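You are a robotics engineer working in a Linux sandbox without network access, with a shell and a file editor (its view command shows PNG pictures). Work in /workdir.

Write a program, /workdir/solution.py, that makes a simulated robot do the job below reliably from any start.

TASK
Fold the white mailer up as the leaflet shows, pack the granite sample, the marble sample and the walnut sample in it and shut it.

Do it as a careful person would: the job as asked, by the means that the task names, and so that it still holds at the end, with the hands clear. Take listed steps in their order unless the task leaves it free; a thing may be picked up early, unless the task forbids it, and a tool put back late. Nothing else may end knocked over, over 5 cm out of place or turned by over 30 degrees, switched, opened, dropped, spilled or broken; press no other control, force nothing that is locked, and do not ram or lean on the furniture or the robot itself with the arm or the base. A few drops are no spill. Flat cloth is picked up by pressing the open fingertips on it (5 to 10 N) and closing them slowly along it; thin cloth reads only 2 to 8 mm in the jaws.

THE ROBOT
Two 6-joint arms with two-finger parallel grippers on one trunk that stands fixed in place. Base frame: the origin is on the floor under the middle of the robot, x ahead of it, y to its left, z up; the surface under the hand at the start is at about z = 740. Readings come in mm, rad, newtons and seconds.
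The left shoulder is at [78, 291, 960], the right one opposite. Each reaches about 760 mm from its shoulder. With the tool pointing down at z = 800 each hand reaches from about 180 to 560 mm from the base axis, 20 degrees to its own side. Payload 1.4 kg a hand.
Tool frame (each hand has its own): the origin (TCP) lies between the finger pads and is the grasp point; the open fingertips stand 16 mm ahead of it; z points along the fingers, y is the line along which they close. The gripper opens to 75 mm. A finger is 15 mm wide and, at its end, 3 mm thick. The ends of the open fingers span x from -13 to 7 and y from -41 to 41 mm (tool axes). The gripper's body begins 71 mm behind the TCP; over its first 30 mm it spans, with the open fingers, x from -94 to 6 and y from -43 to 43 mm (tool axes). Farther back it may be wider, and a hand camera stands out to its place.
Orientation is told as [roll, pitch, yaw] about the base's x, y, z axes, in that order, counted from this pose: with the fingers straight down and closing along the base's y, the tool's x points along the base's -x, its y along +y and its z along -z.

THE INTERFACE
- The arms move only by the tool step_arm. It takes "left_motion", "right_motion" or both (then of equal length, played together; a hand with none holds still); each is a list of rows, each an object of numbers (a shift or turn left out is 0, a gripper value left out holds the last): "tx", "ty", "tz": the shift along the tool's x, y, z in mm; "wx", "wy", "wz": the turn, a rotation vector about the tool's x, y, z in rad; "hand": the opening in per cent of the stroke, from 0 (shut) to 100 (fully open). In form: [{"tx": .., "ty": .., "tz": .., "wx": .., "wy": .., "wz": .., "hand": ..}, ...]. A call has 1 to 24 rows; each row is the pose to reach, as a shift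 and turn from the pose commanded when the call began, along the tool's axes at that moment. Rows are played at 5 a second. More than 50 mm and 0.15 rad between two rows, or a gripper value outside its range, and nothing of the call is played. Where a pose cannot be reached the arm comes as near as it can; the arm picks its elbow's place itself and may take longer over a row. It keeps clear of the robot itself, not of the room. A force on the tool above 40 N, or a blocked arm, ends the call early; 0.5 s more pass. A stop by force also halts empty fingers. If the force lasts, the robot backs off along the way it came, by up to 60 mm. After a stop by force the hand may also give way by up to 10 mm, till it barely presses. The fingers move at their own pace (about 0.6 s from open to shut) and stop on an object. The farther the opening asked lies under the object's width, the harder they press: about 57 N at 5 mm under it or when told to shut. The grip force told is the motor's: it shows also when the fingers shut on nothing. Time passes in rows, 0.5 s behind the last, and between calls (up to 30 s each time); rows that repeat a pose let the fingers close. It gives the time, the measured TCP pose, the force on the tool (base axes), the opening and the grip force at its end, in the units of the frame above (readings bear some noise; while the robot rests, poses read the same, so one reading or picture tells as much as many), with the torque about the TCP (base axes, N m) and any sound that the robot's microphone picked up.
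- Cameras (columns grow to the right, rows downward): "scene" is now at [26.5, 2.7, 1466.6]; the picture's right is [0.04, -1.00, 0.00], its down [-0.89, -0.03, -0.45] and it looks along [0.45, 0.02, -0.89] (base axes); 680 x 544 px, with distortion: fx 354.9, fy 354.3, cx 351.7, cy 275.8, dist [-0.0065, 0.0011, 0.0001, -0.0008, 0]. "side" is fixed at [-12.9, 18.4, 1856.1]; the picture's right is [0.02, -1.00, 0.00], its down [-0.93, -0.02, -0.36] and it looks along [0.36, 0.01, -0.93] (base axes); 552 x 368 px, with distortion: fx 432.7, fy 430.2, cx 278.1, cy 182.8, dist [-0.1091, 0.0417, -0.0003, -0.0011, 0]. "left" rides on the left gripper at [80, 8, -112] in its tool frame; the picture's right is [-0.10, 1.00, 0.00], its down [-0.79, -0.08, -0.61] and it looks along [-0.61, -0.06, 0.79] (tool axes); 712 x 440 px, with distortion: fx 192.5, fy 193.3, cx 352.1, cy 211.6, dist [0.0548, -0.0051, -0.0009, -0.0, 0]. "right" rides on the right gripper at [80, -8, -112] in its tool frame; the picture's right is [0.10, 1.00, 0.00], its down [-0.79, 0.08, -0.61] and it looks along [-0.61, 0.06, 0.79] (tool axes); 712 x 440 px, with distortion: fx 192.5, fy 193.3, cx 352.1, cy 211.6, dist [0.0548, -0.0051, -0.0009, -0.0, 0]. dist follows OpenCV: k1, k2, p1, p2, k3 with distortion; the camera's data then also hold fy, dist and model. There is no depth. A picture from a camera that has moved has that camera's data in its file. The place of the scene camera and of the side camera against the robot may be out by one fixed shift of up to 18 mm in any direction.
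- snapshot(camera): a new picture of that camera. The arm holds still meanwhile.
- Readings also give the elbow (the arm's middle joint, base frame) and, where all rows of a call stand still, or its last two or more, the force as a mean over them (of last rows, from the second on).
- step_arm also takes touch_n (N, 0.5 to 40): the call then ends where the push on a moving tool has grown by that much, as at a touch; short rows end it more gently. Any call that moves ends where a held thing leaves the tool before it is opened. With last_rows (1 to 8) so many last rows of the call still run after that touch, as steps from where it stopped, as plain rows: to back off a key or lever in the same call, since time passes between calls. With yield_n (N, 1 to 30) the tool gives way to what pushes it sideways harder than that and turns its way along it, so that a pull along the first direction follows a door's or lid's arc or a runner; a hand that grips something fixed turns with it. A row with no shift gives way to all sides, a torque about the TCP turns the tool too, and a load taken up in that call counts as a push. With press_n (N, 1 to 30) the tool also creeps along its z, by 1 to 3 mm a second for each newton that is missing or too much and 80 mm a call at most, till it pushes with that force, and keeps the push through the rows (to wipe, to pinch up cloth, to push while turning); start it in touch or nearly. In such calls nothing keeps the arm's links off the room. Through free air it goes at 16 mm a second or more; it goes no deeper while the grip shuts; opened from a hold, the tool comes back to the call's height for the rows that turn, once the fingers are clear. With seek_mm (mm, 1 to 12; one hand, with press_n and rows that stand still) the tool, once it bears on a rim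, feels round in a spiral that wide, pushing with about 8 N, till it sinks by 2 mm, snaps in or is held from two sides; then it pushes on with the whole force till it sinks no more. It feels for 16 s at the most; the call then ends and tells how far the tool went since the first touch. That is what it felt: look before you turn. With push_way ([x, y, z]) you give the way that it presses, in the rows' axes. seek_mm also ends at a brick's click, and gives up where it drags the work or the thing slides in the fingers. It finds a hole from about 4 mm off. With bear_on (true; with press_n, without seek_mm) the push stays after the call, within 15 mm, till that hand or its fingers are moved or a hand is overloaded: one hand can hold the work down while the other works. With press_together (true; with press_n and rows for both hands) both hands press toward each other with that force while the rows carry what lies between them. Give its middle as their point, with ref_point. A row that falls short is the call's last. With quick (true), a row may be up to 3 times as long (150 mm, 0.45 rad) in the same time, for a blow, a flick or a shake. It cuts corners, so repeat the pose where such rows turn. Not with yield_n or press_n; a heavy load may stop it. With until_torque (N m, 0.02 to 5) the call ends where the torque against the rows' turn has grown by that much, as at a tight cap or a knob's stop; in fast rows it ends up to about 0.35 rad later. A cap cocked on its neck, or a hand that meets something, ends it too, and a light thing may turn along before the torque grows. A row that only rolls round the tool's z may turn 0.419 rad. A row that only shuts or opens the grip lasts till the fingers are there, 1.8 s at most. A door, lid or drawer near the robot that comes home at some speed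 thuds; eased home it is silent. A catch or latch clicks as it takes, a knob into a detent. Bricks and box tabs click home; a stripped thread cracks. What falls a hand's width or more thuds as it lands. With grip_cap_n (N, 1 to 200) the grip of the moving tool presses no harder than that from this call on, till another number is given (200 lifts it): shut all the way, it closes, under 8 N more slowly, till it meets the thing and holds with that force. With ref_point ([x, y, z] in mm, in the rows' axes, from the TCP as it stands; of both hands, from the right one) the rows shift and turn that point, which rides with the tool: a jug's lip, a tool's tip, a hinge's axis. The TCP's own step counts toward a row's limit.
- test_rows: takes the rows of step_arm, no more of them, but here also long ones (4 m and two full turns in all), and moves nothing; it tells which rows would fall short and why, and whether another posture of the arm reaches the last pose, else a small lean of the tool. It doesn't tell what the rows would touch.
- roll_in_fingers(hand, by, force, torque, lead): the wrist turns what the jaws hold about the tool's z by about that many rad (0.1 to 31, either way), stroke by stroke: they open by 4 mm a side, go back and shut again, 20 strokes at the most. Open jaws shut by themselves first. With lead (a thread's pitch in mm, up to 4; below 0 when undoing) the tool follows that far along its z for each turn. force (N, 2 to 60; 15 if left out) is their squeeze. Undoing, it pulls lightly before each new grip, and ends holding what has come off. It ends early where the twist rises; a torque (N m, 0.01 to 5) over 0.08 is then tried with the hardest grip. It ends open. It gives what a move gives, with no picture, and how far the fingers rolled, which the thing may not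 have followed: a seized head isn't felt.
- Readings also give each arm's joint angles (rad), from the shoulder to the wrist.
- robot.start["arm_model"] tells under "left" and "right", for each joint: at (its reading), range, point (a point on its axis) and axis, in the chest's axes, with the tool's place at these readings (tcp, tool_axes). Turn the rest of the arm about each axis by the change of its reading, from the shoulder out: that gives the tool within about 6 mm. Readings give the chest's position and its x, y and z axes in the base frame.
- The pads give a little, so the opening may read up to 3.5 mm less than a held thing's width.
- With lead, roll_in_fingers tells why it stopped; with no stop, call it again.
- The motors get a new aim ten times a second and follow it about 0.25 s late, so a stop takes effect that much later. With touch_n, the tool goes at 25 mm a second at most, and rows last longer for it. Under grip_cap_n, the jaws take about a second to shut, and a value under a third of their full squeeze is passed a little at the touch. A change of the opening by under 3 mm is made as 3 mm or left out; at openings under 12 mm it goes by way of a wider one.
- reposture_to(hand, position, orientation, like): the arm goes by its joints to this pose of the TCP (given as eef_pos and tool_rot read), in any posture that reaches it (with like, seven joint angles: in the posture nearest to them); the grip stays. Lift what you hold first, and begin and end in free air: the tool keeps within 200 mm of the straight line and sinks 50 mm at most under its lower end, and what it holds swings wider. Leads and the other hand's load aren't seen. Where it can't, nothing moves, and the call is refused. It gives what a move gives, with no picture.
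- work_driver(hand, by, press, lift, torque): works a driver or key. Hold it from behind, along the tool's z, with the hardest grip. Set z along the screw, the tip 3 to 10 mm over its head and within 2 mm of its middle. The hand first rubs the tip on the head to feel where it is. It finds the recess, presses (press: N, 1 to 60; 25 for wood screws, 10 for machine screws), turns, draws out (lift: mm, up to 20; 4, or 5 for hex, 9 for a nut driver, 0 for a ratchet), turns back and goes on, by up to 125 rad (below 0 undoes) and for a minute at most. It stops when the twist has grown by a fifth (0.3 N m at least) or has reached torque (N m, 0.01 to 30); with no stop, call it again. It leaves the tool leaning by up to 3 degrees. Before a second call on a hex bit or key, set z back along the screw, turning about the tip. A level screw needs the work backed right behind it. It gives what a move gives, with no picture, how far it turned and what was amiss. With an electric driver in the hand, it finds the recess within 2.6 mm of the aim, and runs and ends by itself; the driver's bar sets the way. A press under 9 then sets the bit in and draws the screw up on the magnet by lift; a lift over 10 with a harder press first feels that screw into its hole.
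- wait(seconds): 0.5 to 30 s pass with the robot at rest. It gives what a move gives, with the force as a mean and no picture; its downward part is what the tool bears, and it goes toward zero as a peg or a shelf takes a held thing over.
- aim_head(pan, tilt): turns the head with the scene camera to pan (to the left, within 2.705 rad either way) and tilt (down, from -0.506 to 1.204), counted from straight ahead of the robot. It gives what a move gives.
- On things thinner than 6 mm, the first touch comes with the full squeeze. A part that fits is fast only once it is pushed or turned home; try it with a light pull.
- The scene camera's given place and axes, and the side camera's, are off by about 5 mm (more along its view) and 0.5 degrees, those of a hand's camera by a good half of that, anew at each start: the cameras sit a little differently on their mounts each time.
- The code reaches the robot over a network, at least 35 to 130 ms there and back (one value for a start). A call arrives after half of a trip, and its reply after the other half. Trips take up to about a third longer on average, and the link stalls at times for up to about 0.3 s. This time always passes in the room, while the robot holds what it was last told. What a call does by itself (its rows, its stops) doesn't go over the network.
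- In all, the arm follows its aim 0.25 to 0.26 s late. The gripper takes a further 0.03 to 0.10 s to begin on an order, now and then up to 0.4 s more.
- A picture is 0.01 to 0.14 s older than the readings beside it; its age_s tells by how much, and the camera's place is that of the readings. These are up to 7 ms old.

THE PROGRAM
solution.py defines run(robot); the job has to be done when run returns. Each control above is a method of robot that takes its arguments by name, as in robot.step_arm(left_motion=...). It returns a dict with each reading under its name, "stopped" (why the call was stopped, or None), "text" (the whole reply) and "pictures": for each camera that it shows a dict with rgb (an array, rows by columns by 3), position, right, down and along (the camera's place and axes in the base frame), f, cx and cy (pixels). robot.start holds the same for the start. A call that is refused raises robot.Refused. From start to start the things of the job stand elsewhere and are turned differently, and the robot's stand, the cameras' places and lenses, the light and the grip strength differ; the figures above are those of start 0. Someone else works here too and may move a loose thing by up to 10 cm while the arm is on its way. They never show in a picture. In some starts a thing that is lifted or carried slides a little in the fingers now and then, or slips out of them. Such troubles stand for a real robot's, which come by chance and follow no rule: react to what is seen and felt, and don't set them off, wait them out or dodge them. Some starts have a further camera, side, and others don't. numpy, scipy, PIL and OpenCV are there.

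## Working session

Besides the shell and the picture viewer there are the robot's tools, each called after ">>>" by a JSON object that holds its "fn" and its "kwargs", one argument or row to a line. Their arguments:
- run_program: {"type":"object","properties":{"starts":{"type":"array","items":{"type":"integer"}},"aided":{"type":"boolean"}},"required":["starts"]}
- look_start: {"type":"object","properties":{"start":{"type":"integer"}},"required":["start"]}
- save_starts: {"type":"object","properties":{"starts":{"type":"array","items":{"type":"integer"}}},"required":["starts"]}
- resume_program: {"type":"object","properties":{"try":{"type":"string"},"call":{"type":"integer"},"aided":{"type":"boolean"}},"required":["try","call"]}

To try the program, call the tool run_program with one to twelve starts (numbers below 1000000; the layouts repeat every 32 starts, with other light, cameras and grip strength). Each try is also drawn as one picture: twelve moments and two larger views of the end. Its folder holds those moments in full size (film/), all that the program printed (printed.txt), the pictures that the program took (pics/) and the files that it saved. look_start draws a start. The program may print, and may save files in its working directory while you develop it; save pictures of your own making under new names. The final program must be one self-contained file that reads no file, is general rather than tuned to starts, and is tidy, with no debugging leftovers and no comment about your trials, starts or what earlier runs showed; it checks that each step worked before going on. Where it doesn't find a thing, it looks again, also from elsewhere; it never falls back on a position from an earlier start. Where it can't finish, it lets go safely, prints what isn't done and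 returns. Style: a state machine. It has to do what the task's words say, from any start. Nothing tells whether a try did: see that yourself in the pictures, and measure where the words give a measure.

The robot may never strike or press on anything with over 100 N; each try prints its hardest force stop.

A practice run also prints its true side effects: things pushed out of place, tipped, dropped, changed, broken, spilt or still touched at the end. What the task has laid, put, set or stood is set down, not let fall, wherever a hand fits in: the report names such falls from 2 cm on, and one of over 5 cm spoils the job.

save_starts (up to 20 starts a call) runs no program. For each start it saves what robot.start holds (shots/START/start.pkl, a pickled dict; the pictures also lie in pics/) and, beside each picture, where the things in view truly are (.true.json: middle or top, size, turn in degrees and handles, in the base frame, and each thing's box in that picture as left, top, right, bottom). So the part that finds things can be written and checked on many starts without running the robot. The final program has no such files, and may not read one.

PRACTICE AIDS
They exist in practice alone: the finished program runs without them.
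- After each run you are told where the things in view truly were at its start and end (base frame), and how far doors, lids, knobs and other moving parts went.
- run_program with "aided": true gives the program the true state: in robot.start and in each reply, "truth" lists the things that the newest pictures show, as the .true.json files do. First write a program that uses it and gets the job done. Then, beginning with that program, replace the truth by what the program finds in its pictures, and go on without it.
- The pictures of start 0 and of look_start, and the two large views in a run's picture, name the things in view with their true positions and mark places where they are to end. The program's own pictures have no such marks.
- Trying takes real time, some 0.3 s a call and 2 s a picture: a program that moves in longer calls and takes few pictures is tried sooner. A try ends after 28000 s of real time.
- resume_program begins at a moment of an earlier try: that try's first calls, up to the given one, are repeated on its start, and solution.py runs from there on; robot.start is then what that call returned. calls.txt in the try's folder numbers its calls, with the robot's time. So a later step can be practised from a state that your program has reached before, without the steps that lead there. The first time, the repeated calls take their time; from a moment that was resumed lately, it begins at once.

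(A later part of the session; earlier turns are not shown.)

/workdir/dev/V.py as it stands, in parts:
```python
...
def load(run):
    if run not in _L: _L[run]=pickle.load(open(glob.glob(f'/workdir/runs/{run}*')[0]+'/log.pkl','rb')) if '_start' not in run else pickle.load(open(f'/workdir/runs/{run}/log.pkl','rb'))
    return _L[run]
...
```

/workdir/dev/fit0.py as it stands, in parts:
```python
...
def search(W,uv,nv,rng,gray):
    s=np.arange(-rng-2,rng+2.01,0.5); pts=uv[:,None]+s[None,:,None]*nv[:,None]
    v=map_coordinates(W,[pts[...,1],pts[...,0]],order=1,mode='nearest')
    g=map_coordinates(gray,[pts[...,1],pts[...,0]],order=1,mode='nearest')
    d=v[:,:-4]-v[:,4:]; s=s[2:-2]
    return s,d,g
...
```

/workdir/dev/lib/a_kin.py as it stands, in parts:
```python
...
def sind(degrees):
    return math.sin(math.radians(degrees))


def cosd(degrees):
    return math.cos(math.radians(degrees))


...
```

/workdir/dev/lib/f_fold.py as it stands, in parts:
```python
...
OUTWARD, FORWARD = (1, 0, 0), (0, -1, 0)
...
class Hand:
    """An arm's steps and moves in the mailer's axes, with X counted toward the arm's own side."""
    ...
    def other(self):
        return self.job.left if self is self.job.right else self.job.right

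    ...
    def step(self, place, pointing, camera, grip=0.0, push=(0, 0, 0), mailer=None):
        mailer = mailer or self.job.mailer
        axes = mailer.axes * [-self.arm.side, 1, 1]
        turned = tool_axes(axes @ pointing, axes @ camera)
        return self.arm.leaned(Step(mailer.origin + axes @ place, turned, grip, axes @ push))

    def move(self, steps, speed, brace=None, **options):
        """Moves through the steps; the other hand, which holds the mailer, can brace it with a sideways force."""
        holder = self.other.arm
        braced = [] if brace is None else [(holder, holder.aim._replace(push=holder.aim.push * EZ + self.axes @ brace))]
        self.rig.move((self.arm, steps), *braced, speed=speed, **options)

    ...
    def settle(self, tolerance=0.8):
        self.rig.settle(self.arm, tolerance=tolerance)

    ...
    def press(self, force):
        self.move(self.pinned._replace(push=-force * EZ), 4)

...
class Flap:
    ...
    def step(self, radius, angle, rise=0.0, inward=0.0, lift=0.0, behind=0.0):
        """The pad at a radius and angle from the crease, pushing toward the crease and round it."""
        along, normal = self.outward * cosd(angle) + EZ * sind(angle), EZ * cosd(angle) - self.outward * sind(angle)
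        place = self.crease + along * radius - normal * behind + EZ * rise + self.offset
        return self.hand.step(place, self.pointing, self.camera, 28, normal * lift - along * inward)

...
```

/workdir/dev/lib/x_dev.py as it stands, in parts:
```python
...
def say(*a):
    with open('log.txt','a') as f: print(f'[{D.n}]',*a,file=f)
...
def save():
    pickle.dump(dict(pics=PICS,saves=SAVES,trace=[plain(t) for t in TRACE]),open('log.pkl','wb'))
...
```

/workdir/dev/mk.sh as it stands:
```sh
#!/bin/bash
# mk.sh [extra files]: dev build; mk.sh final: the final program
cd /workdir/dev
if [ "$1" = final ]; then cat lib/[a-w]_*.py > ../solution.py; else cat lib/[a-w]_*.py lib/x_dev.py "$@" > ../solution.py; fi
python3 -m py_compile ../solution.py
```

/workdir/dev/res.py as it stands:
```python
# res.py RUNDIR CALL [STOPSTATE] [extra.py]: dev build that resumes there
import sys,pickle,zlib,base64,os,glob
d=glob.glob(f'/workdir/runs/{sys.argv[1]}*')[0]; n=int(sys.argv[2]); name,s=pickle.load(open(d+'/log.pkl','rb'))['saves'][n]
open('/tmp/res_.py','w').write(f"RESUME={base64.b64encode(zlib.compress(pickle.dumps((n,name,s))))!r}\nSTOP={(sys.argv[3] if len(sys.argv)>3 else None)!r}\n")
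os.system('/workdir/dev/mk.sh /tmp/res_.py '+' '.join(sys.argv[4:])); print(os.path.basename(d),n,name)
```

>>> {"fn": "resume_program", "kwargs": {
  "try": "086_start67",
  "call": 359,
  "aided": true
}}

```text
start 67: the program ran to its end; ended at 731 s after 118 calls; force stops 0; side effects: sample box left side is still touched; sample box left inner is still touched; picture: runs/087_start67/film.png
truly, at the start (base frame, mm): white mailer middle [355.0, -81.0, 741.0], turned -143.0 degrees; granite sample middle [499.0, 224.0, 749.0], turned -163.0 degrees; white mailer inside top [357.0, -84.0, 743.0], turned -143.0 degrees; marble sample middle [360.0, 250.0, 749.0], turned -23.0 degrees; walnut sample middle [249.0, -346.0, 749.0], turned -53.0 degrees; white mailer right outer wall middle [242.0, -165.0, 741.0], turned to 0.0 degrees (shut 90.0, open 0.0); white mailer back wall middle [410.0, -156.0, 741.0], turned to -0.0 degrees (shut 90.0, open 0.0); white mailer right back ear middle [303.0, -234.0, 741.0], turned to 0.0 degrees (shut 90.0, open 0.0); white mailer right wall top middle [214.0, -185.0, 741.0], turned to 0.0 degrees (shut 90.0, open 0.0); white mailer front wall middle [299.0, -7.0, 741.0], turned to 0.0 degrees (shut 90.0, open 0.0); white mailer right front ear middle [194.0, -86.0, 741.0], turned to -0.0 degrees (shut 90.0, open 0.0); white mailer right inner wall middle [187.0, -206.0, 741.0], turned to 0.0 degrees (shut 90.0, open 0.0); white mailer lid middle [465.0, -229.0, 741.0], turned to -0.0 degrees (shut 90.0, open 0.0); white mailer right lid wing middle [369.0, -302.0, 741.0], turned to 0.0 degrees (shut 90.0, open 0.0); white mailer left outer wall middle [467.0, 3.0, 741.0], turned to 0.0 degrees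 (shut 90.0, open 0.0); white mailer left front ear middle [406.0, 72.0, 741.0], turned to -0.0 degrees (shut 90.0, open 0.0)
truly, at the end (base frame, mm): white mailer middle [382.0, -30.0, 743.0], turned -90.0 degrees; granite sample middle [489.0, 329.0, 749.0], turned -150.0 degrees; white mailer inside top [386.0, -30.0, 744.0], turned -90.0 degrees; marble sample middle [353.0, 327.0, 749.0], turned -9.0 degrees; walnut sample middle [349.0, -411.0, 749.0], turned -60.0 degrees; white mailer left front ear middle [349.0, 75.0, 774.0], turned to 89.6 degrees (shut 90.0, open 0.0); white mailer left outer wall middle [383.0, 78.0, 775.0], turned to 90.0 degrees (shut 90.0, open 0.0); white mailer left inner wall middle [383.0, 71.0, 778.0], turned to 109.1 degrees (shut 90.0, open 0.0); white mailer right front ear middle [348.0, -134.0, 772.0], turned to 92.7 degrees (shut 90.0, open 0.0); white mailer left wall top middle [383.0, 74.0, 808.0], turned to 71.0 degrees (shut 90.0, open 0.0); white mailer left back ear middle [417.0, 74.0, 773.0], turned to 89.6 degrees (shut 90.0, open 0.0); white mailer right back ear middle [416.0, -134.0, 772.0], turned to 93.6 degrees (shut 90.0, open 0.0); white mailer right outer wall middle [382.0, -170.0, 742.0], turned to 0.6 degrees (shut 90.0, open 0.0); white mailer front wall middle [321.0, -30.0, 774.0], turned to 90.4 degrees (shut 90.0, open 0.0); white mailer back wall middle [444.0, -31.0, 774.0], turned to 90.0 degrees (shut 90.0, open 0.0); white mailer right wall top middle [381.0, -205.0, 742.0], turned to 0.0 degrees (shut 90.0, open 0.0)
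truly, parts that move: white mailer right outer wall turns from 90 (shut) to 0 (open) degrees: 0 at the start, 0 to 0.6 on the way, 0.6 at the end; white mailer back wall turns from 90 (shut) to 0 (open) degrees: -0 at the start, -0 to 153.4 on the way, 90 at the end; white mailer right back ear turns from 90 (shut) to 0 (open) degrees: 0 at the start, -49.1 to 159.6 on the way, 93.6 at the end; white mailer right wall top turns from 90 (shut) to 0 (open) degrees: 0 at the start, 0 to 0.1 on the way, 0 at the end; white mailer front wall turns from 90 (shut) to 0 (open) degrees: 0 at the start, 0 to 159.7 on the way, 90.4 at the end; white mailer right front ear turns from 90 (shut) to 0 (open) degrees: -0 at the start, -73.9 to 158.1 on the way, 92.7 at the end; white mailer right inner wall turns from 90 (shut) to 0 (open) degrees: 0 at the start, 0 to 0 on the way, -0 at the end; white mailer lid turns from 90 (shut) to 0 (open) degrees: -0 at the start, -5.4 to 6.3 on the way, 1.5 at the end
end left side {'clear bench': 2}
```

```bash
cd /workdir/dev; cut -c1-170 ../runs/087*/log.txt | grep -v "File\|\^\|^    " | head -60
```

```text
[359] >>> left side  t=0 real=562
[384]       raise_flat_side:1397 [265.2 -12.   59.9] [-1  0  2] g0 front=91 li=0 back=92 lt=23 lid=2 lo=0 [384.0, -32.0, -90.0]
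[387]       _move:2354 [256.7 -12.2   5.4] [ 0 -1  2] g0 li=0 front=91 back=92 lt=23 lo=0 lid=2 [384.0, -32.0, -90.0]
[390]       _move:2354 [227.2 -12.2   5.3] [ 2  2 -3] g0 li=0 front=91 lt=23 back=92 lo=0 lid=2 [384.0, -32.0, -90.0]
[393]       _move:2354 [215.5 -11.5  19.6] [ 2  4 -2] g0 li=3 lt=28 front=91 lo=1 back=92 lfe=93 lbe=91 [384.0, -32.0, -90.0]
[396]       _move:2354 [208.2 -11.8  38.2] [ 2  2 -3] g0 li=3 lt=30 front=91 lo=9 back=92 lfe=93 lbe=91 [384.0, -32.0, -90.0]
[399]       _move:2354 [197.  -11.5  63.6] [ 2  3 -2] g0 li=6 lt=37 front=91 back=92 lo=17 lfe=93 lbe=91 [384.0, -32.0, -90.0]
[402]       _move:2354 [185.  -11.7  75.3] [ 3  3 -2] g20 li=7 lt=39 front=91 lo=30 back=92 lfe=93 lw=0 lbe=91 [384.0, -32.0, -90.0]
[405]       _move:2354 [173.6 -11.6  83.4] [ 2  4 -3] g50 li=8 lt=43 front=91 lo=42 back=92 lw=0 lfe=93 lbe=91 [384.0, -32.0, -90.0]
[408]       _move:2354 [159.5 -11.5  90.9] [ 3 -4  1] g75 li=10 lt=48 front=91 lo=52 lw=1 back=90 lfe=93 lbe=91 [385.0, -33.0, -91.0]
[411]       _move:2354 [133.3 -11.5 100.4] [ 1  1 -1] g75 li=10 lt=48 front=91 lw=1 lo=68 lfe=93 back=90 lbe=91 [385.0, -33.0, -91.0]
[414]       _move:2354 [108.8 -11.2 102.7] [ 4 -4  1] g75 li=10 lt=47 front=91 lw=1 lo=82 lfe=93 back=90 lbe=91 [385.0, -33.0, -91.0]
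[417]       _move:2354 [ 96.4 -11.2  97.9] [ 3 -2  2] g75 li=9 lt=48 front=91 lw=1 lfe=93 lo=90 back=90 lbe=91 [386.0, -33.0, -91.0]
[420]       _move:2354 [ 90.9 -11.7  86. ] [ 4 -4  1] g75 li=11 lt=60 front=91 lfe=93 lo=90 lw=1 lbe=91 back=90 [386.0, -33.0, -91.0]
[423]       _move:2354 [ 88.7 -11.5  73.5] [-1  0  3] g75 lt=73 li=11 lfe=93 lo=90 front=91 lbe=91 lw=1 back=90 [386.0, -33.0, -91.0]
[426]       _move:2354 [ 92.4 -11.4  59.6] [ 1 -3  2] g75 lt=91 li=11 lfe=93 lo=87 front=91 lbe=91 back=90 lw=1 [386.0, -33.0, -91.0]
[429]       _move:2354 [ 94.4 -11.2  48.6] [-1  0  4] g72 lt=94 li=21 lfe=92 lo=88 lbe=91 front=91 back=90 lw=1 [386.0, -33.0, -91.0]
[432]       _move:2354 [ 90.  -10.9  40.9] [ 1 -1  2] g56 lt=98 li=27 lfe=92 lo=88 lbe=91 front=91 back=90 lw=1 [386.0, -33.0, -91.0]
[435]       _move:2354 [88.  -9.6 33.2] [ 1 -2  4] g42 li=38 lfe=91 lt=98 lo=89 lbe=91 front=91 back=90 lw=1 [386.0, -33.0, -91.0]
[438]       _move:2354 [93.6 -9.1 26.5] [ 0 -1  4] g29 lfe=91 li=55 lo=89 lt=98 lbe=90 front=91 back=90 lw=1 [386.0, -33.0, -91.0]
[441]       _move:2355 [93.4 -9.4 26.3] [0 0 4] g29 lfe=90 li=56 lo=89 lt=98 lbe=90 front=91 back=90 [384.0, -34.0, -91.0]
[444]       _move:2354 [91.8 -9.3 23.7] [ 1 -3  3] g34 lfe=90 li=53 lo=89 lt=98 lbe=90 front=91 back=90 [384.0, -33.0, -91.0]
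[447]       _move:2354 [ 90.9 -10.   13.4] [0 1 1] g34 lfe=90 li=57 lo=89 lt=98 lbe=90 front=91 back=90 [384.0, -32.0, -91.0]
[450]       _move:2354 [ 91.3 -10.1  11.3] [ 2 -1  2] g34 lfe=90 li=58 lo=89 lt=98 lbe=90 front=91 back=90 [384.0, -32.0, -91.0]
[453]       settle:379 [ 91.2 -10.3  10.7] [ 1 -1  2] g34 lfe=90 li=58 lo=89 lt=98 lbe=90 front=91 back=90 [384.0, -32.0, -91.0]
[456]       settle:379 [ 91.6 -12.4   9.1] [0 2 1] g34 lfe=90 li=58 lo=89 lt=98 lbe=90 front=91 back=90 [383.0, -31.0, -91.0]
[459]       settle:379 [ 92.1 -12.7   9. ] [-2  1  1] g34 lfe=90 li=58 lo=89 lt=98 lbe=90 front=91 back=90 [383.0, -30.0, -91.0]
[462]       _move:2354 [ 96.1 -14.    9.3] [-3  2 -1] g28 lfe=90 li=64 lo=89 lt=97 lbe=90 front=91 back=90 [382.0, -31.0, -90.0]
[463]    ! step_arm ['stopped in row 2 (left hand): the held thing left the tool; the commanded pose is now the measured one']
[465]       _move:2354 [ 96.9 -12.7  10.4] [-1  0 -1] g19 lfe=90 li=93 lo=89 lt=77 lbe=90 front=90 back=90 [382.0, -34.0, -91.0]
[468]       _move:2354 [ 96.9 -12.7  10.4] [ 0 -1  0] g19 lfe=90 li=93 lo=89 lt=77 lbe=90 front=90 back=90 [382.0, -34.0, -91.0]
[471]       _move:2354 [ 98.1 -13.8  10.9] [-3  3 -1] g19 lfe=90 li=93 lo=89 lt=77 lbe=90 front=90 back=90 [382.0, -32.0, -90.0]
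[474]       _move:2354 [100.4 -11.9  11.7] [0 0 0] g14 lfe=90 lo=90 li=104 lt=71 lbe=90 front=90 back=90 [383.0, -33.0, -91.0]
[477]       _move:2355 [105.3 -13.4  12.5] [-2  1 -2] g9 lfe=90 lo=90 li=109 lt=71 lbe=90 front=90 back=90 [382.0, -30.0, -90.0]
[477] Traceback (most recent call last):
RuntimeError

[477] STOPPED at left side t=731 real=696
```

```bash
cd /workdir/dev; cat > /tmp/x.py <<'E'
PEEK=(381,['scene','right'],'left','lo lt li lw back lid front lbe lfe')
E
python3 res.py 086_start67 359 "square walls" /tmp/x.py
```

```text
086_start67 359 left side
```

>>> {"fn": "resume_program", "kwargs": {
  "try": "086_start67",
  "call": 359,
  "aided": true
}}

```text
start 67: the program ran to its end; ended at 1257 s after 741 calls; force stops 0; side effects: none; picture: runs/088_start67/film.png
truly, at the start (base frame, mm): white mailer middle [355.0, -81.0, 741.0], turned -143.0 degrees; granite sample middle [499.0, 224.0, 749.0], turned -163.0 degrees; white mailer inside top [357.0, -84.0, 743.0], turned -143.0 degrees; marble sample middle [360.0, 250.0, 749.0], turned -23.0 degrees; walnut sample middle [249.0, -346.0, 749.0], turned -53.0 degrees; white mailer right outer wall middle [242.0, -165.0, 741.0], turned to 0.0 degrees (shut 90.0, open 0.0); white mailer back wall middle [410.0, -156.0, 741.0], turned to -0.0 degrees (shut 90.0, open 0.0); white mailer right back ear middle [303.0, -234.0, 741.0], turned to 0.0 degrees (shut 90.0, open 0.0); white mailer right wall top middle [214.0, -185.0, 741.0], turned to 0.0 degrees (shut 90.0, open 0.0); white mailer front wall middle [299.0, -7.0, 741.0], turned to 0.0 degrees (shut 90.0, open 0.0); white mailer right front ear middle [194.0, -86.0, 741.0], turned to -0.0 degrees (shut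 90.0, open 0.0); white mailer right inner wall middle [187.0, -206.0, 741.0], turned to 0.0 degrees (shut 90.0, open 0.0); white mailer lid middle [465.0, -229.0, 741.0], turned to -0.0 degrees (shut 90.0, open 0.0); white mailer right lid wing middle [369.0, -302.0, 741.0], turned to 0.0 degrees (shut 90.0, open 0.0); white mailer left outer wall middle [467.0, 3.0, 741.0], turned to 0.0 degrees (shut 90.0, open 0.0); white mailer left front ear middle [406.0, 72.0, 741.0], turned to -0.0 degrees (shut 90.0, open 0.0)
truly, at the end (base frame, mm): white mailer middle [380.0, -33.0, 741.0], turned -92.0 degrees; granite sample middle [386.0, 16.0, 752.0], turned -93.0 degrees; white mailer inside top [384.0, -33.0, 743.0], turned -92.0 degrees; marble sample middle [390.0, -34.0, 752.0], turned -94.0 degrees; walnut sample middle [383.0, -85.0, 752.0], turned -93.0 degrees; white mailer left wall top middle [383.0, 72.0, 804.0], turned to 91.2 degrees (shut 90.0, open 0.0); white mailer right wall top middle [377.0, -138.0, 805.0], turned to 89.5 degrees (shut 90.0, open 0.0); white mailer left outer wall middle [383.0, 76.0, 773.0], turned to 89.6 degrees (shut 90.0, open 0.0); white mailer right outer wall middle [377.0, -141.0, 773.0], turned to 89.6 degrees (shut 90.0, open 0.0); white mailer left inner wall middle [383.0, 69.0, 773.0], turned to 88.2 degrees (shut 90.0, open 0.0); white mailer left lid wing middle [384.0, 63.0, 779.0], turned to 92.9 degrees (shut 90.0, open 0.0); white mailer right back ear middle [411.0, -139.0, 771.0], turned to 89.6 degrees (shut 90.0, open 0.0); white mailer left front ear middle [349.0, 73.0, 772.0], turned to 89.6 degrees (shut 90.0, open 0.0); white mailer right inner wall middle [377.0, -134.0, 774.0], turned to 89.9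 degrees (shut 90.0, open 0.0); white mailer right lid wing middle [378.0, -128.0, 779.0], turned to 94.9 degrees (shut 90.0, open 0.0); white mailer right front ear middle [343.0, -137.0, 772.0], turned to 89.5 degrees (shut 90.0, open 0.0)
truly, parts that move: white mailer right outer wall turns from 90 (shut) to 0 (open) degrees: 0 at the start, 0 to 90.5 on the way, 89.6 at the end; white mailer back wall turns from 90 (shut) to 0 (open) degrees: -0 at the start, -0 to 92 on the way, 90.7 at the end; white mailer right back ear turns from 90 (shut) to 0 (open) degrees: 0 at the start, 0 to 93.9 on the way, 89.6 at the end; white mailer right wall top turns from 90 (shut) to 0 (open) degrees: 0 at the start, 0 to 99.2 on the way, 89.5 at the end; white mailer front wall turns from 90 (shut) to 0 (open) degrees: 0 at the start, 0 to 92.2 on the way, 89.4 at the end; white mailer right front ear turns from 90 (shut) to 0 (open) degrees: -0 at the start, -0 to 93.1 on the way, 89.5 at the end; white mailer right inner wall turns from 90 (shut) to 0 (open) degrees: 0 at the start, -1.3 to 107.7 on the way, 89.9 at the end; white mailer lid turns from 90 (shut) to 0 (open) degrees: -0 at the start, -21.8 to 91.5 on the way, 91.5 at the end
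end None {'clear bench': 2, 'press lid': 1}
```

```bash
cd /workdir/dev; cut -c1-150 ../runs/088*/log.txt | grep -v "File\|\^\|^    " | head -36
```

```text
[359] >>> left side  t=0 real=0
[383]       engage:1096 [232.4  -9.9  64.3] [ 1 -1  2] g28 front=91 li=-2 back=92 lt=11 lo=0 lid=2 [384.0, -32.0, -90.0]
[386]       engage:1097 [232.  -12.3  11.7] [ 1 -2  3] g28 li=-2 front=91 lt=11 back=92 lo=0 lfe=93 [384.0, -32.0, -90.0]
[389]       settle:379 [233.2  -9.3  10.4] [-1 -3  1] g28 li=-2 lt=11 front=91 back=92 lo=0 lfe=93 lbe=91 [384.0, -32.0, -90.0]
[392]       settle:379 [233.3  -9.3  10.6] [0 0 1] g28 li=-2 lt=11 front=91 back=92 lo=0 lfe=93 lbe=91 [384.0, -32.0, -90.0]
[395]       engage:1099 [234.9  -9.2   1.2] [-1  2  5] g28 li=-3 lt=6 front=91 back=92 lo=-0 lfe=93 [384.0, -32.0, -90.0]
[398]       engage:1103 [230.1 -10.    0.5] [ 9  4 14] g29 li=-3 lt=5 front=91 back=92 lo=-0 lfe=93 [384.0, -32.0, -90.0]
[401]       engage:1105 [219.9  -9.3   2.4] [ 7 -2  1] g28 li=-2 lt=7 front=91 lo=-0 back=92 lfe=93 lbe=91 [384.0, -32.0, -90.0]
[404]       scoop:1119 [193.1  -8.   59.6] [3 0 0] g28 li=12 lt=34 front=91 lo=9 back=92 lfe=93 lbe=91 lw=0 [385.0, -32.0, -90.0]
[407]       scoop:1119 [175.7  -7.2  71.2] [ 3 -3 -1] g28 li=13 front=91 lt=45 lo=13 lw=0 back=92 lfe=93 lbe=91 [385.0, -32.0, -90.0]
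[411]       scoop:1125 [235.   -8.5  99.6] [-1  0 -1] g28 front=91 back=92 li=1 lt=22 lw=0 lid=2 [385.0, -32.0, -90.0]
[416]       raise_flat_side:1397 [265.5 -11.1  60.6] [-2 -3  2] g0 front=91 li=1 back=92 lt=22 lid=2 lo=-0 [385.0, -32.0, -90.0]
[419]       raise_flat_side:1398 [226.4 -12.    5.4] [1 2 0] g0 li=1 lt=22 front=91 back=92 lo=-0 lfe=93 [385.0, -32.0, -90.0]
[422]       raise_flat_side:1399 [108.4 -11.  102.1] [ 4 -4  1] g75 li=9 lt=42 front=91 lw=1 lo=87 lfe=93 back=91 lbe=91 [385.0, -33.0, -90.0]
[425]       raise_flat_side:1401 [ 93.9 -10.9  48.8] [-1  0  3] g72 lt=98 li=15 lfe=92 lo=88 lbe=91 front=91 back=91 lw=1 [385.0, -33.0, -90.0]
[428]       roll_side:1453 [94.  -9.8 26.5] [ 0 -2  4] g30 lfe=91 li=53 lo=90 lt=99 lbe=90 front=91 back=91 lw=1 [385.0, -33.0, -90.0]
[431]       hover:1054 [ 93.8 -10.2  26.2] [ 0 -1  4] g30 lfe=91 li=53 lo=90 lt=99 lbe=90 front=91 back=91 [384.0, -33.0, -91.0]
[434]       lock_side:1427 [ 92.  -10.1  10.9] [ 4 -4  2] g35 lfe=90 li=57 lo=90 lt=98 lbe=90 front=91 back=91 [384.0, -32.0, -91.0]
[437]       settle:379 [ 91.4 -10.9  10.2] [-1  2  1] g34 lfe=90 li=57 lo=90 lt=98 lbe=90 front=91 back=91 [384.0, -32.0, -91.0]
[440]       settle:379 [ 91.3 -12.3   9.5] [0 2 2] g35 lfe=90 li=57 lo=90 lt=98 lbe=90 front=91 back=91 [383.0, -32.0, -91.0]
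[441]    ! step_arm ['stopped in row 5 (left hand): the held thing left the tool; the commanded pose is now the measured one']
[443]       lock_side:1429 [ 99.8 -12.7  11.1] [-2  3 -2] g12 lfe=90 lo=90 li=107 lt=70 lbe=90 front=91 back=90 [382.0, -36.0, -90.0]
[446]       lock_side:1429 [ 99.9 -12.8  10.9] [ 0 -1  0] g15 lfe=90 lo=90 li=107 lt=70 lbe=90 front=91 back=90 [382.0, -36.0, -90.0]
[449]       lock_side:1429 [102.4 -13.5  11.1] [-2  1 -2] g15 lfe=90 lo=90 li=107 lt=70 lbe=90 front=91 back=90 [382.0, -34.0, -90.0]
[452]       lock_side:1431 [106.2 -12.6  12.1] [-3  1  1] g9 lfe=90 lo=90 li=110 lt=70 lbe=90 front=91 back=90 [383.0, -31.0, -90.0]
[455]       press:1049 [106.4 -12.7  12.1] [-2  2  0] g9 lfe=90 lo=90 li=110 lt=70 lbe=90 front=90 back=90 [382.0, -31.0, -91.0]
[456]    ! step_arm ['heard: click, click']
[458]       lock_side:1435 [112.1 -13.6   5.7] [-2 -1  3] g16 lfe=90 lo=90 li=100 lt=80 lbe=90 front=90 back=90 [382.0, -30.0, -91.0]
[461]       lock_side:1437 [105.1 -13.   12.8] [ 0  1 -1] g16 lfe=90 lo=90 li=99 lt=80 lbe=90 front=90 back=90 [382.0, -30.0, -91.0]
[464]       lock_side:1431 [105.5 -12.8  13.2] [-2  3  0] g9 lfe=90 lo=90 li=99 lt=81 lbe=90 front=90 back=90 [382.0, -30.0, -91.0]
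[467]       lock_side:1438 [106.1 -11.7  78.2] [-1  1  2] g0 lt=81 li=98 lfe=90 lo=90 front=90 lbe=90 lw=1 back=90 [382.0, -30.0, -91.0]
[470]       settle:379 [105.2 -13.1  76.6] [-2  2 -1] g0 lt=81 li=98 lfe=90 lo=90 lbe=90 front=90 lw=1 back=90 [382.0, -30.0, -91.0]
[473]       settle:379 [103.9 -10.9  77.7] [ 1 -2  0] g0 lt=81 li=98 lo=90 lfe=90 lbe=90 front=90 lw=1 back=90 [382.0, -30.0, -91.0]
[476]       settle:379 [104.6 -12.   76.2] [0 1 1] g0 lt=81 li=98 lfe=90 lo=90 lbe=90 front=90 lw=1 back=90 [382.0, -30.0, -91.0]
[479]       lock_side:1441 [103.6 -11.8  98.1] [ 0  0 -3] g0 lt=91 front=90 li=88 lw=1 lo=90 lfe=90 lbe=90 back=90 [382.0, -30.0, -91.0]
[482]       roll_side:1457 [235.3 -56.  130. ] [-2  4  0] g0 front=90 back=90 lid=1 lt=91 lw=1 [382.0, -30.0, -91.0]
```

```bash
cd /workdir/dev; cat > /tmp/x.py <<'E'
PEEK=(452,['scene','right'],'left','lo lt li lw back lid front lbe lfe')
_mv=Hand.move
def _move(self,steps,speed,**o):
    if self.arm.name=='left' and isinstance(steps,list) and not o and sys._getframe(1).f_code.co_name!='lock_side':
        for s in steps: _mv(self,s,speed)
    else: _mv(self,steps,speed,**o)
Hand.move=_move
def _leave(self): save(); raise RuntimeError
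Hand.leave=_leave
E
python3 res.py 086_start67 441 "" /tmp/x.py
```

```text
086_start67 441 left side
```

>>> {"fn": "resume_program", "kwargs": {
  "try": "086_start67",
  "call": 441,
  "aided": true
}}

```text
start 67: the program ran to its end; ended at 894 s after 124 calls; force stops 0; side effects: sample box is still touched; picture: runs/089_start67/film.png
truly, at the start (base frame, mm): white mailer middle [355.0, -81.0, 741.0], turned -143.0 degrees; granite sample middle [499.0, 224.0, 749.0], turned -163.0 degrees; white mailer inside top [357.0, -84.0, 743.0], turned -143.0 degrees; marble sample middle [360.0, 250.0, 749.0], turned -23.0 degrees; walnut sample middle [249.0, -346.0, 749.0], turned -53.0 degrees; white mailer right outer wall middle [242.0, -165.0, 741.0], turned to 0.0 degrees (shut 90.0, open 0.0); white mailer back wall middle [410.0, -156.0, 741.0], turned to -0.0 degrees (shut 90.0, open 0.0); white mailer right back ear middle [303.0, -234.0, 741.0], turned to 0.0 degrees (shut 90.0, open 0.0); white mailer right wall top middle [214.0, -185.0, 741.0], turned to 0.0 degrees (shut 90.0, open 0.0); white mailer front wall middle [299.0, -7.0, 741.0], turned to 0.0 degrees (shut 90.0, open 0.0); white mailer right front ear middle [194.0, -86.0, 741.0], turned to -0.0 degrees (shut 90.0, open 0.0); white mailer right inner wall middle [187.0, -206.0, 741.0], turned to 0.0 degrees (shut 90.0, open 0.0); white mailer lid middle [465.0, -229.0, 741.0], turned to -0.0 degrees (shut 90.0, open 0.0); white mailer right lid wing middle [369.0, -302.0, 741.0], turned to 0.0 degrees (shut 90.0, open 0.0); white mailer left outer wall middle [467.0, 3.0, 741.0], turned to 0.0 degrees (shut 90.0, open 0.0); white mailer left front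 ear middle [406.0, 72.0, 741.0], turned to -0.0 degrees (shut 90.0, open 0.0)
truly, at the end (base frame, mm): white mailer middle [379.0, -22.0, 741.0], turned -89.0 degrees; granite sample middle [489.0, 329.0, 749.0], turned -150.0 degrees; white mailer inside top [383.0, -22.0, 743.0], turned -89.0 degrees; marble sample middle [353.0, 327.0, 749.0], turned -9.0 degrees; walnut sample middle [349.0, -411.0, 749.0], turned -60.0 degrees; white mailer right front ear middle [347.0, -126.0, 771.0], turned to 92.5 degrees (shut 90.0, open 0.0); white mailer right back ear middle [414.0, -125.0, 772.0], turned to 93.4 degrees (shut 90.0, open 0.0); white mailer right outer wall middle [380.0, -162.0, 742.0], turned to 0.5 degrees (shut 90.0, open 0.0); white mailer front wall middle [318.0, -23.0, 773.0], turned to 91.3 degrees (shut 90.0, open 0.0); white mailer right wall top middle [381.0, -197.0, 742.0], turned to 0.0 degrees (shut 90.0, open 0.0); white mailer back wall middle [441.0, -22.0, 773.0], turned to 89.4 degrees (shut 90.0, open 0.0); white mailer left wall top middle [378.0, 127.0, 793.0], turned to 33.8 degrees (shut 90.0, open 0.0); white mailer right lid wing middle [431.0, -140.0, 865.0], turned to 28.5 degrees (shut 90.0, open 0.0); white mailer right inner wall middle [381.0, -232.0, 742.0], turned to -0.0 degrees (shut 90.0, open 0.0); white mailer left inner wall middle [378.0, 99.0, 809.0], turned to 72.6 degrees (shut 90.0, open 0.0); white mailer lid middle [441.0, -22.0, 864.0], turned to 1.1 degrees (shut 90.0, open 0.0)
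truly, parts that move: white mailer right outer wall turns from 90 (shut) to 0 (open) degrees: 0 at the start, 0 to 0.5 on the way, 0.5 at the end; white mailer back wall turns from 90 (shut) to 0 (open) degrees: -0 at the start, -0 to 92 on the way, 89.4 at the end; white mailer right back ear turns from 90 (shut) to 0 (open) degrees: 0 at the start, 0 to 93.9 on the way, 93.4 at the end; white mailer right wall top turns from 90 (shut) to 0 (open) degrees: 0 at the start, 0 to 0 on the way, 0 at the end; white mailer front wall turns from 90 (shut) to 0 (open) degrees: 0 at the start, 0 to 92.2 on the way, 91.3 at the end; white mailer right front ear turns from 90 (shut) to 0 (open) degrees: -0 at the start, -0 to 93.1 on the way, 92.5 at the end; white mailer right inner wall turns from 90 (shut) to 0 (open) degrees: 0 at the start, 0 to 0 on the way, -0 at the end; white mailer lid turns from 90 (shut) to 0 (open) degrees: -0 at the start, -0 to 4.2 on the way, 1.1 at the end
end left side {'clear bench': 2, 'square walls': 1, 'left side': 1}
```

```bash
cd /workdir/dev; cut -c1-150 ../runs/089*/log.txt | grep -v "File\|\^\|^    " | python3 -c "
import sys,re
for l in sys.stdin:
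    d=dict(re.findall(r'(\w+)=(-?\d+)',l)); 
    print(re.sub(r'\s+',' ',l.split(' g')[0])[:70],*[k+'='+d[k] for k in 'lo lt li lw back lbe lfe'.split() if k in d])" | head -50
```

```text
[441] >>> left side 1 t=0 real=156 
[454] _move:2354 [135.5 -13. 64.5] [1 0 1] lo=52 lt=34 li=72 lw=6 back=91 lbe=91 lfe=90
[457] _move:2354 [122.6 -15. 75.6] [ 1 5 -3] lo=52 lt=34 li=72 lw=6 back=91 lbe=91 lfe=90
[460] _move:2354 [111. -14.5 82.1] [ 1 3 -3] lo=65 lt=34 li=72 lw=6 back=91 lbe=91 lfe=90
[463] _move:2354 [ 99.8 -14.7 86.1] [ 1 -1 -1] lo=76 lt=34 li=72 lw=6 back=90 lbe=91 lfe=90
[466] _move:2354 [ 87. -15. 87.] [ 1 -1 0] lo=89 lt=34 li=72 lw=6 back=90 lbe=91 lfe=90
[469] _move:2354 [ 79.1 -12.7 76.8] [ 0 5 -3] lo=90 lt=34 li=72 lw=6 back=90 lbe=91 lfe=90
[472] _move:2354 [ 77.9 -12.5 65.4] [ 4 -2 3] lo=90 lt=34 li=72 lw=6 back=90 lbe=91 lfe=90
[475] _move:2354 [ 85.1 -11.9 54.9] [ 5 -4 2] lo=82 lt=35 li=76 lw=6 back=90 lbe=91 lfe=90
[478] _move:2354 [ 88.8 -13.4 47.3] [-1 1 2] lo=81 lt=36 li=90 lw=6 back=90 lbe=91 lfe=90
[481] _move:2354 [ 90.6 -11.7 42.5] [-2 -1 5] lo=82 lt=29 li=99 lw=6 back=90 lbe=91 lfe=90
[484] _move:2354 [ 91.6 -13. 30.6] [-3 2 0] lo=87 lt=44 li=100 lw=6 back=90 lbe=90 lfe=89
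[487] _move:2354 [ 93.9 -12.4 24.4] [-4 3 0] lo=88 lt=50 li=105 lw=6 back=90 lbe=90 lfe=90
[490] _move:2355 [ 94.1 -12.4 24. ] [-1 0 1] lo=88 lt=50 li=105 lw=6 back=90 lfe=90
[493] _move:2355 [ 91.8 -11.6 11.1] [1 0 1] lo=88 lt=49 li=105 lw=6 back=90 lfe=90
[496] settle:379 [ 92.1 -11.5 10.2] [0 1 1] lo=88 lt=49 li=105 lw=6 back=90 lfe=90
[499] _move:2355 [103.3 -14.1 9.6] [-2 2 -2] lo=90 lt=55 li=121 lw=6 back=89 lbe=90 lfe=90
[502] _move:2355 [107. -14.7 9.6] [ 0 -1 0] lo=90 lt=58 li=121 back=89 lbe=90 lfe=90
[505] _move:2355 [107.1 -14.6 9.7] [-1 0 0] lo=90 lt=59 li=121 back=89 lbe=90 lfe=90
[508] _move:2355 [112.9 -15.7 4.7] [-1 -2 2] lo=90 lt=60 li=120 back=89 lbe=90 lfe=90
[511] _move:2355 [103.1 -13.8 9.7] [-1 1 -3] lo=90 lt=56 li=116 back=89 lbe=90 lfe=90
[514] _move:2355 [106. -14.4 9.6] [-2 3 -2] lo=90 lt=59 li=121 back=89 lbe=90 lfe=90
[517] _move:2355 [106. -14.4 9.6] [-1 3 -2] lo=90 lt=59 li=121 back=89 lbe=90 lfe=90
[520] _move:2355 [115.3 -16.6 4. ] [-5 1 3] lo=90 lt=60 li=119 back=89 lbe=90 lfe=90
[523] _move:2355 [105.2 -13.1 10.5] [-3 2 -2] lo=90 lt=56 li=119 back=89 lbe=90 lfe=90
[526] _move:2355 [107.2 -13.6 10.5] [ 0 -2 0] lo=90 lt=59 li=121 back=89 lbe=90 lfe=90
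[529] _move:2355 [107.2 -13.6 10.5] [0 0 0] lo=90 lt=59 li=121 back=89 lbe=90 lfe=90
[532] _move:2355 [112.2 -14.1 4.7] [-2 1 2] lo=90 lt=59 li=120 back=89 lbe=90 lfe=90
[535] _move:2355 [103.4 -13.2 9.4] [-1 2 -2] lo=90 lt=56 li=117 back=89 lbe=90 lfe=90
[538] _move:2355 [106.6 -13.6 9.8] [-2 3 -2] lo=90 lt=58 li=121 back=89 lbe=90 lfe=90
[541] _move:2355 [106.6 -13.6 9.8] [ 0 3 -2] lo=90 lt=59 li=121 back=89 lbe=90 lfe=90
[544] _move:2355 [114.9 -15.4 4. ] [0 0 3] lo=90 lt=60 li=120 back=89 lbe=90 lfe=90
[547] _move:2355 [104.6 -13.4 11. ] [-4 3 -2] lo=90 lt=56 li=117 back=89 lbe=90 lfe=90
[550] _move:2355 [104. -13. 76.6] [ 1 -1 1] lo=51 lt=34 li=76 lw=6 lbe=90 lfe=89
[553] settle:379 [104.9 -12.3 75.9] [ 1 -1 0] lo=51 lt=34 li=77 lw=6 lbe=90 lfe=89
[556] settle:379 [105.7 -12. 76.5] [-2 1 0] lo=51 lt=34 li=77 lw=6 lbe=90 lfe=89
[559] settle:379 [104.8 -12.2 77. ] [ 0 -1 -1] lo=51 lt=34 li=76 lw=6 lbe=90 lfe=89
[562] _move:2355 [104.5 -11.5 100.3] [ 0 1 -2] lo=50 lt=34 li=73 lw=6 lbe=90 lfe=89
[565] roll_side:1457 [229.5 -54.9 130.7] [-2 3 0] lt=34 li=73 back=89
[565] Traceback (most recent call last): 
RuntimeError 
 
[565] STOPPED at left side t=894 real=308 
```

```bash
cd /workdir/dev; cat > /tmp/x.py <<'E'
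def lock_side(worker):
    global PEEK
    def upright(X, Z, grip, outward=0.0, down=0.0):
        return worker.step((X, -12, Z), (0, 0.5, -1), FORWARD, grip, (outward, 0, -down))
    worker.move([upright(109.8 - grip / 2, Z, grip) for Z, grip in ((22, 34), (12, 36), (10, 36))], 4)
    worker.settle()
    worker.move([upright(109.8 - grip / 2, Z, grip) for Z, grip in ((10.5, 28), (11, 20), (12, 14))], 4)
    PEEK=(0,['scene','right'],'left','lo lt li lw back lid front lbe lfe')
    for force in (7, 10, 13, 16):
        say('force',force)
        worker.move([upright(105.3, 13, 5)] * 4, 4, grip_cap_n=30)
        if worker.rig.clicks > 1:
            break
        worker.other.press(22)
        worker.move([upright(105.3, 13, 5, force)] * 2 + [upright(107, 13, 13, force), upright(108, 12, 16, force),
                                                          upright(108, 8, 16, force, force)], 2, grip_cap_n=6, brace=(-0.6*force,0,0))
        worker.move([upright(105.3, 8, 16), upright(105.3, 13, 16)], 3, brace=np.zeros(3))
    save(); raise RuntimeError
E
python3 res.py 086_start67 441 "" /tmp/x.py; cat > /tmp/pk.py <<'E'
import sys,re
for l in sys.stdin:
    if re.search(r'File|\^|^    |^$',l): continue
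    d=dict(re.findall(r'(\w+)=(-?\d+)',l))
    print(re.sub(r'\s+',' ',re.split(r' \w+=',l)[0])[:110],*[k+'='+d[k] for k in 'lo lt li lw back lid front'.split() if k in d],(re.findall(r'\[[-\d., ]+\]$',l.strip()) or [''])[0])
E
```

```text
086_start67 441 left side
```

>>> {"fn": "resume_program", "kwargs": {
  "try": "086_start67",
  "call": 441,
  "aided": true
}}

```text
start 67: the program ran to its end; ended at 876 s after 64 calls; force stops 0; side effects: sample box is still touched; sample box left inner is still touched; picture: runs/090_start67/film.png
truly, at the start (base frame, mm): white mailer middle [355.0, -81.0, 741.0], turned -143.0 degrees; granite sample middle [499.0, 224.0, 749.0], turned -163.0 degrees; white mailer inside top [357.0, -84.0, 743.0], turned -143.0 degrees; marble sample middle [360.0, 250.0, 749.0], turned -23.0 degrees; walnut sample middle [249.0, -346.0, 749.0], turned -53.0 degrees; white mailer right outer wall middle [242.0, -165.0, 741.0], turned to 0.0 degrees (shut 90.0, open 0.0); white mailer back wall middle [410.0, -156.0, 741.0], turned to -0.0 degrees (shut 90.0, open 0.0); white mailer right back ear middle [303.0, -234.0, 741.0], turned to 0.0 degrees (shut 90.0, open 0.0); white mailer right wall top middle [214.0, -185.0, 741.0], turned to 0.0 degrees (shut 90.0, open 0.0); white mailer front wall middle [299.0, -7.0, 741.0], turned to 0.0 degrees (shut 90.0, open 0.0); white mailer right front ear middle [194.0, -86.0, 741.0], turned to -0.0 degrees (shut 90.0, open 0.0); white mailer right inner wall middle [187.0, -206.0, 741.0], turned to 0.0 degrees (shut 90.0, open 0.0); white mailer lid middle [465.0, -229.0, 741.0], turned to -0.0 degrees (shut 90.0, open 0.0); white mailer right lid wing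 middle [369.0, -302.0, 741.0], turned to 0.0 degrees (shut 90.0, open 0.0); white mailer left outer wall middle [467.0, 3.0, 741.0], turned to 0.0 degrees (shut 90.0, open 0.0); white mailer left front ear middle [406.0, 72.0, 741.0], turned to -0.0 degrees (shut 90.0, open 0.0)
truly, at the end (base frame, mm): white mailer middle [378.0, -23.0, 741.0], turned -90.0 degrees; granite sample middle [489.0, 329.0, 749.0], turned -150.0 degrees; white mailer inside top [382.0, -23.0, 743.0], turned -90.0 degrees; marble sample middle [353.0, 327.0, 749.0], turned -9.0 degrees; walnut sample middle [349.0, -411.0, 749.0], turned -60.0 degrees; white mailer left outer wall middle [378.0, 86.0, 773.0], turned to 90.1 degrees (shut 90.0, open 0.0); white mailer left inner wall middle [378.0, 76.0, 777.0], turned to 117.6 degrees (shut 90.0, open 0.0); white mailer left front ear middle [345.0, 83.0, 771.0], turned to 89.7 degrees (shut 90.0, open 0.0); white mailer right front ear middle [344.0, -126.0, 771.0], turned to 92.5 degrees (shut 90.0, open 0.0); white mailer left wall top middle [378.0, 83.0, 806.0], turned to 55.9 degrees (shut 90.0, open 0.0); white mailer left back ear middle [413.0, 82.0, 772.0], turned to 89.8 degrees (shut 90.0, open 0.0); white mailer right back ear middle [412.0, -126.0, 772.0], turned to 93.4 degrees (shut 90.0, open 0.0); white mailer right outer wall middle [377.0, -163.0, 742.0], turned to 0.7 degrees (shut 90.0, open 0.0); white mailer front wall middle [317.0, -22.0, 773.0], turned to 91.2 degrees (shut 90.0, open 0.0); white mailer right wall top middle [377.0, -198.0, 742.0], turned to 0.0 degrees (shut 90.0, open 0.0); white mailer back wall middle [440.0, -23.0, 773.0], turned to 89.0 degrees (shut 90.0, open 0.0)
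truly, parts that move: white mailer right outer wall turns from 90 (shut) to 0 (open) degrees: 0 at the start, 0 to 0.7 on the way, 0.7 at the end; white mailer back wall turns from 90 (shut) to 0 (open) degrees: -0 at the start, -0 to 90.8 on the way, 89 at the end; white mailer right back ear turns from 90 (shut) to 0 (open) degrees: 0 at the start, 0 to 93.5 on the way, 93.4 at the end; white mailer right wall top turns from 90 (shut) to 0 (open) degrees: 0 at the start, 0 to 0 on the way, 0 at the end; white mailer front wall turns from 90 (shut) to 0 (open) degrees: 0 at the start, 0 to 92.2 on the way, 91.2 at the end; white mailer right front ear turns from 90 (shut) to 0 (open) degrees: -0 at the start, -0 to 92.6 on the way, 92.5 at the end; white mailer right inner wall turns from 90 (shut) to 0 (open) degrees: 0 at the start, 0 to 0 on the way, -0 at the end; white mailer lid turns from 90 (shut) to 0 (open) degrees: -0 at the start, -0 to 1.4 on the way, 1.4 at the end
end left side {'clear bench': 2, 'square walls': 1, 'left side': 1}
```

```bash
cd /workdir/dev; python3 /tmp/pk.py < $(ls -d ../runs/090*)/log.txt | head -40
```

```text
[441] >>> left side 1 
[457] force 7  
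[460] lock_side:2360 [107.4 -14.7 10.7] [-2 2 -2] g9 lo=90 lt=58 li=121 back=89 front=91 [378.0, -23.0, -90.0]
[463] press:1049 [107.6 -14.8 10.7] [-3 1 -3] g9 lo=90 lt=59 li=120 back=89 front=91 [378.0, -23.0, -90.0]
[466] lock_side:2364 [115.7 -16.9 3.4] [-4 -2 6] g17 lo=90 lt=60 li=119 back=89 front=91 [378.0, -23.0, -90.0]
[469] lock_side:2366 [104.7 -13.8 9.9] [-1 -1 -2] g16 lo=90 lt=56 li=117 back=89 front=91 [378.0, -23.0, -90.0]
[469] force 10  
[472] lock_side:2360 [106.8 -14.4 9.8] [-2 3 0] g8 lo=90 lt=58 li=121 back=89 front=91 [378.0, -23.0, -90.0]
[475] press:1049 [106.8 -14.4 9.8] [-2 2 0] g8 lo=90 lt=58 li=121 back=89 front=91 [378.0, -23.0, -90.0]
[478] lock_side:2364 [116.9 -16.1 3. ] [-7 1 10] g17 lo=90 lt=60 li=119 back=89 front=91 [378.0, -23.0, -90.0]
[481] lock_side:2366 [104.3 -12.8 10.6] [-3 4 -5] g16 lo=90 lt=56 li=117 back=89 front=91 [378.0, -23.0, -90.0]
[481] force 13  
[484] lock_side:2360 [106.6 -13.8 10.4] [-1 2 -2] g8 lo=90 lt=58 li=121 back=89 front=91 [378.0, -23.0, -90.0]
[487] press:1049 [106.6 -13.8 10.4] [-2 2 -1] g8 lo=90 lt=58 li=121 back=89 front=91 [378.0, -23.0, -90.0]
[490] lock_side:2364 [120.1 -17.4 1.6] [-11 -2 10] g18 lo=90 lt=60 li=119 back=89 front=91 [378.0, -23.0, -90.0]
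[493] lock_side:2366 [104.8 -12.9 11.4] [ 1 -1 -1] g16 lo=90 lt=56 li=117 back=89 front=91 [378.0, -23.0, -90.0]
[493] force 16  
[496] lock_side:2360 [107.8 -13.1 11.6] [-1 1 1] g8 lo=90 lt=58 li=121 back=89 front=91 [378.0, -23.0, -90.0]
[499] press:1049 [107.8 -13.1 11.6] [0 0 0] g8 lo=90 lt=58 li=121 back=89 front=91 [378.0, -23.0, -90.0]
[502] lock_side:2364 [121. -17.7 1. ] [-11 2 14] g17 lo=90 lt=60 li=119 back=89 front=91 [378.0, -23.0, -90.0]
[505] lock_side:2366 [104.8 -12.6 10.9] [-1 0 -2] g16 lo=90 lt=56 li=118 back=89 front=91 [378.0, -23.0, -90.0]
[505] Traceback (most recent call last):  
RuntimeError  
[505] STOPPED at left side 
```

```bash
cd /workdir/dev; cat > /tmp/t.py <<'E'
exec(open('/workdir/dev/V.py').read())
for run,a,b in (('090',455,470),('088',440,466)):
    L=load(run)
    for e in L['pics']:
        if a<=e['n']<=b and e['cam']=='right':
            T={k[13:]:t.get('now') for k,t in e['truth'].items()}
            o,t,i=T['left outer wall'],T['left wall top'],T['left inner wall']
            X=108.3+63*cosd(o)+6.7*cosd(o+t); Z=1.5+63*sind(o)+6.7*sind(o+t)
            print(run,e['n'],o,t,i,'ears',T.get('left front ear'),T.get('left back ear'),'hinge',round(X,2),round(Z,2),'foot',round(X+63.3*cosd(o+t+i),2),round(Z+63.3*sind(o+t+i),2),e['truth']['white mailer']['centre'],e['truth']['white mailer'].get('tilt'))
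E
python3 /tmp/t.py
```

```text
090 460 90.4 58.4 121.1 ears 89.9 89.9 hinge 102.13 67.97 foot 102.02 4.67 [378.0, -23.0, 744.0] 1
090 463 90.4 59.0 120.5 ears 89.9 89.9 hinge 102.09 67.91 foot 101.98 4.61 [378.0, -23.0, 743.0] 1
090 466 90.4 60.3 119.3 ears 90.0 90.0 hinge 102.02 67.78 foot 102.02 4.48 [378.0, -23.0, 741.0] 0
090 469 90.0 56.1 117.2 ears 89.6 89.8 hinge 102.74 68.24 foot 95.35 5.37 [378.0, -23.0, 741.0] 0
088 440 90.1 98.4 57.4 ears 90.5 90.2 hinge 101.56 63.51 foot 75.72 5.73 [383.0, -32.0, 741.0] 0
088 443 89.7 69.7 107.0 ears 89.6 89.6 hinge 102.36 66.86 foot 98.38 3.68 [382.0, -36.0, 741.0] 0
088 446 89.7 69.7 107.0 ears 89.6 89.6 hinge 102.36 66.86 foot 98.38 3.68 [382.0, -36.0, 741.0] 0
088 449 89.7 69.6 107.0 ears 89.6 89.6 hinge 102.36 66.87 foot 98.28 3.7 [382.0, -34.0, 741.0] 0
088 452 90.0 70.2 109.9 ears 89.6 89.6 hinge 102.0 66.77 foot 102.11 3.47 [383.0, -31.0, 742.0] 0
088 455 90.0 70.2 109.9 ears 89.6 89.6 hinge 102.0 66.77 foot 102.11 3.47 [382.0, -31.0, 742.0] 0
088 458 89.7 80.4 100.0 ears 89.6 89.6 hinge 102.03 65.65 foot 102.14 2.35 [382.0, -30.0, 741.0] 0
088 461 89.6 80.4 98.9 ears 89.6 89.6 hinge 102.14 65.66 foot 100.93 2.37 [382.0, -30.0, 741.0] 0
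088 464 89.7 81.1 99.3 ears 89.6 89.6 hinge 102.02 65.57 foot 102.13 2.27 [382.0, -30.0, 741.0] 0
```

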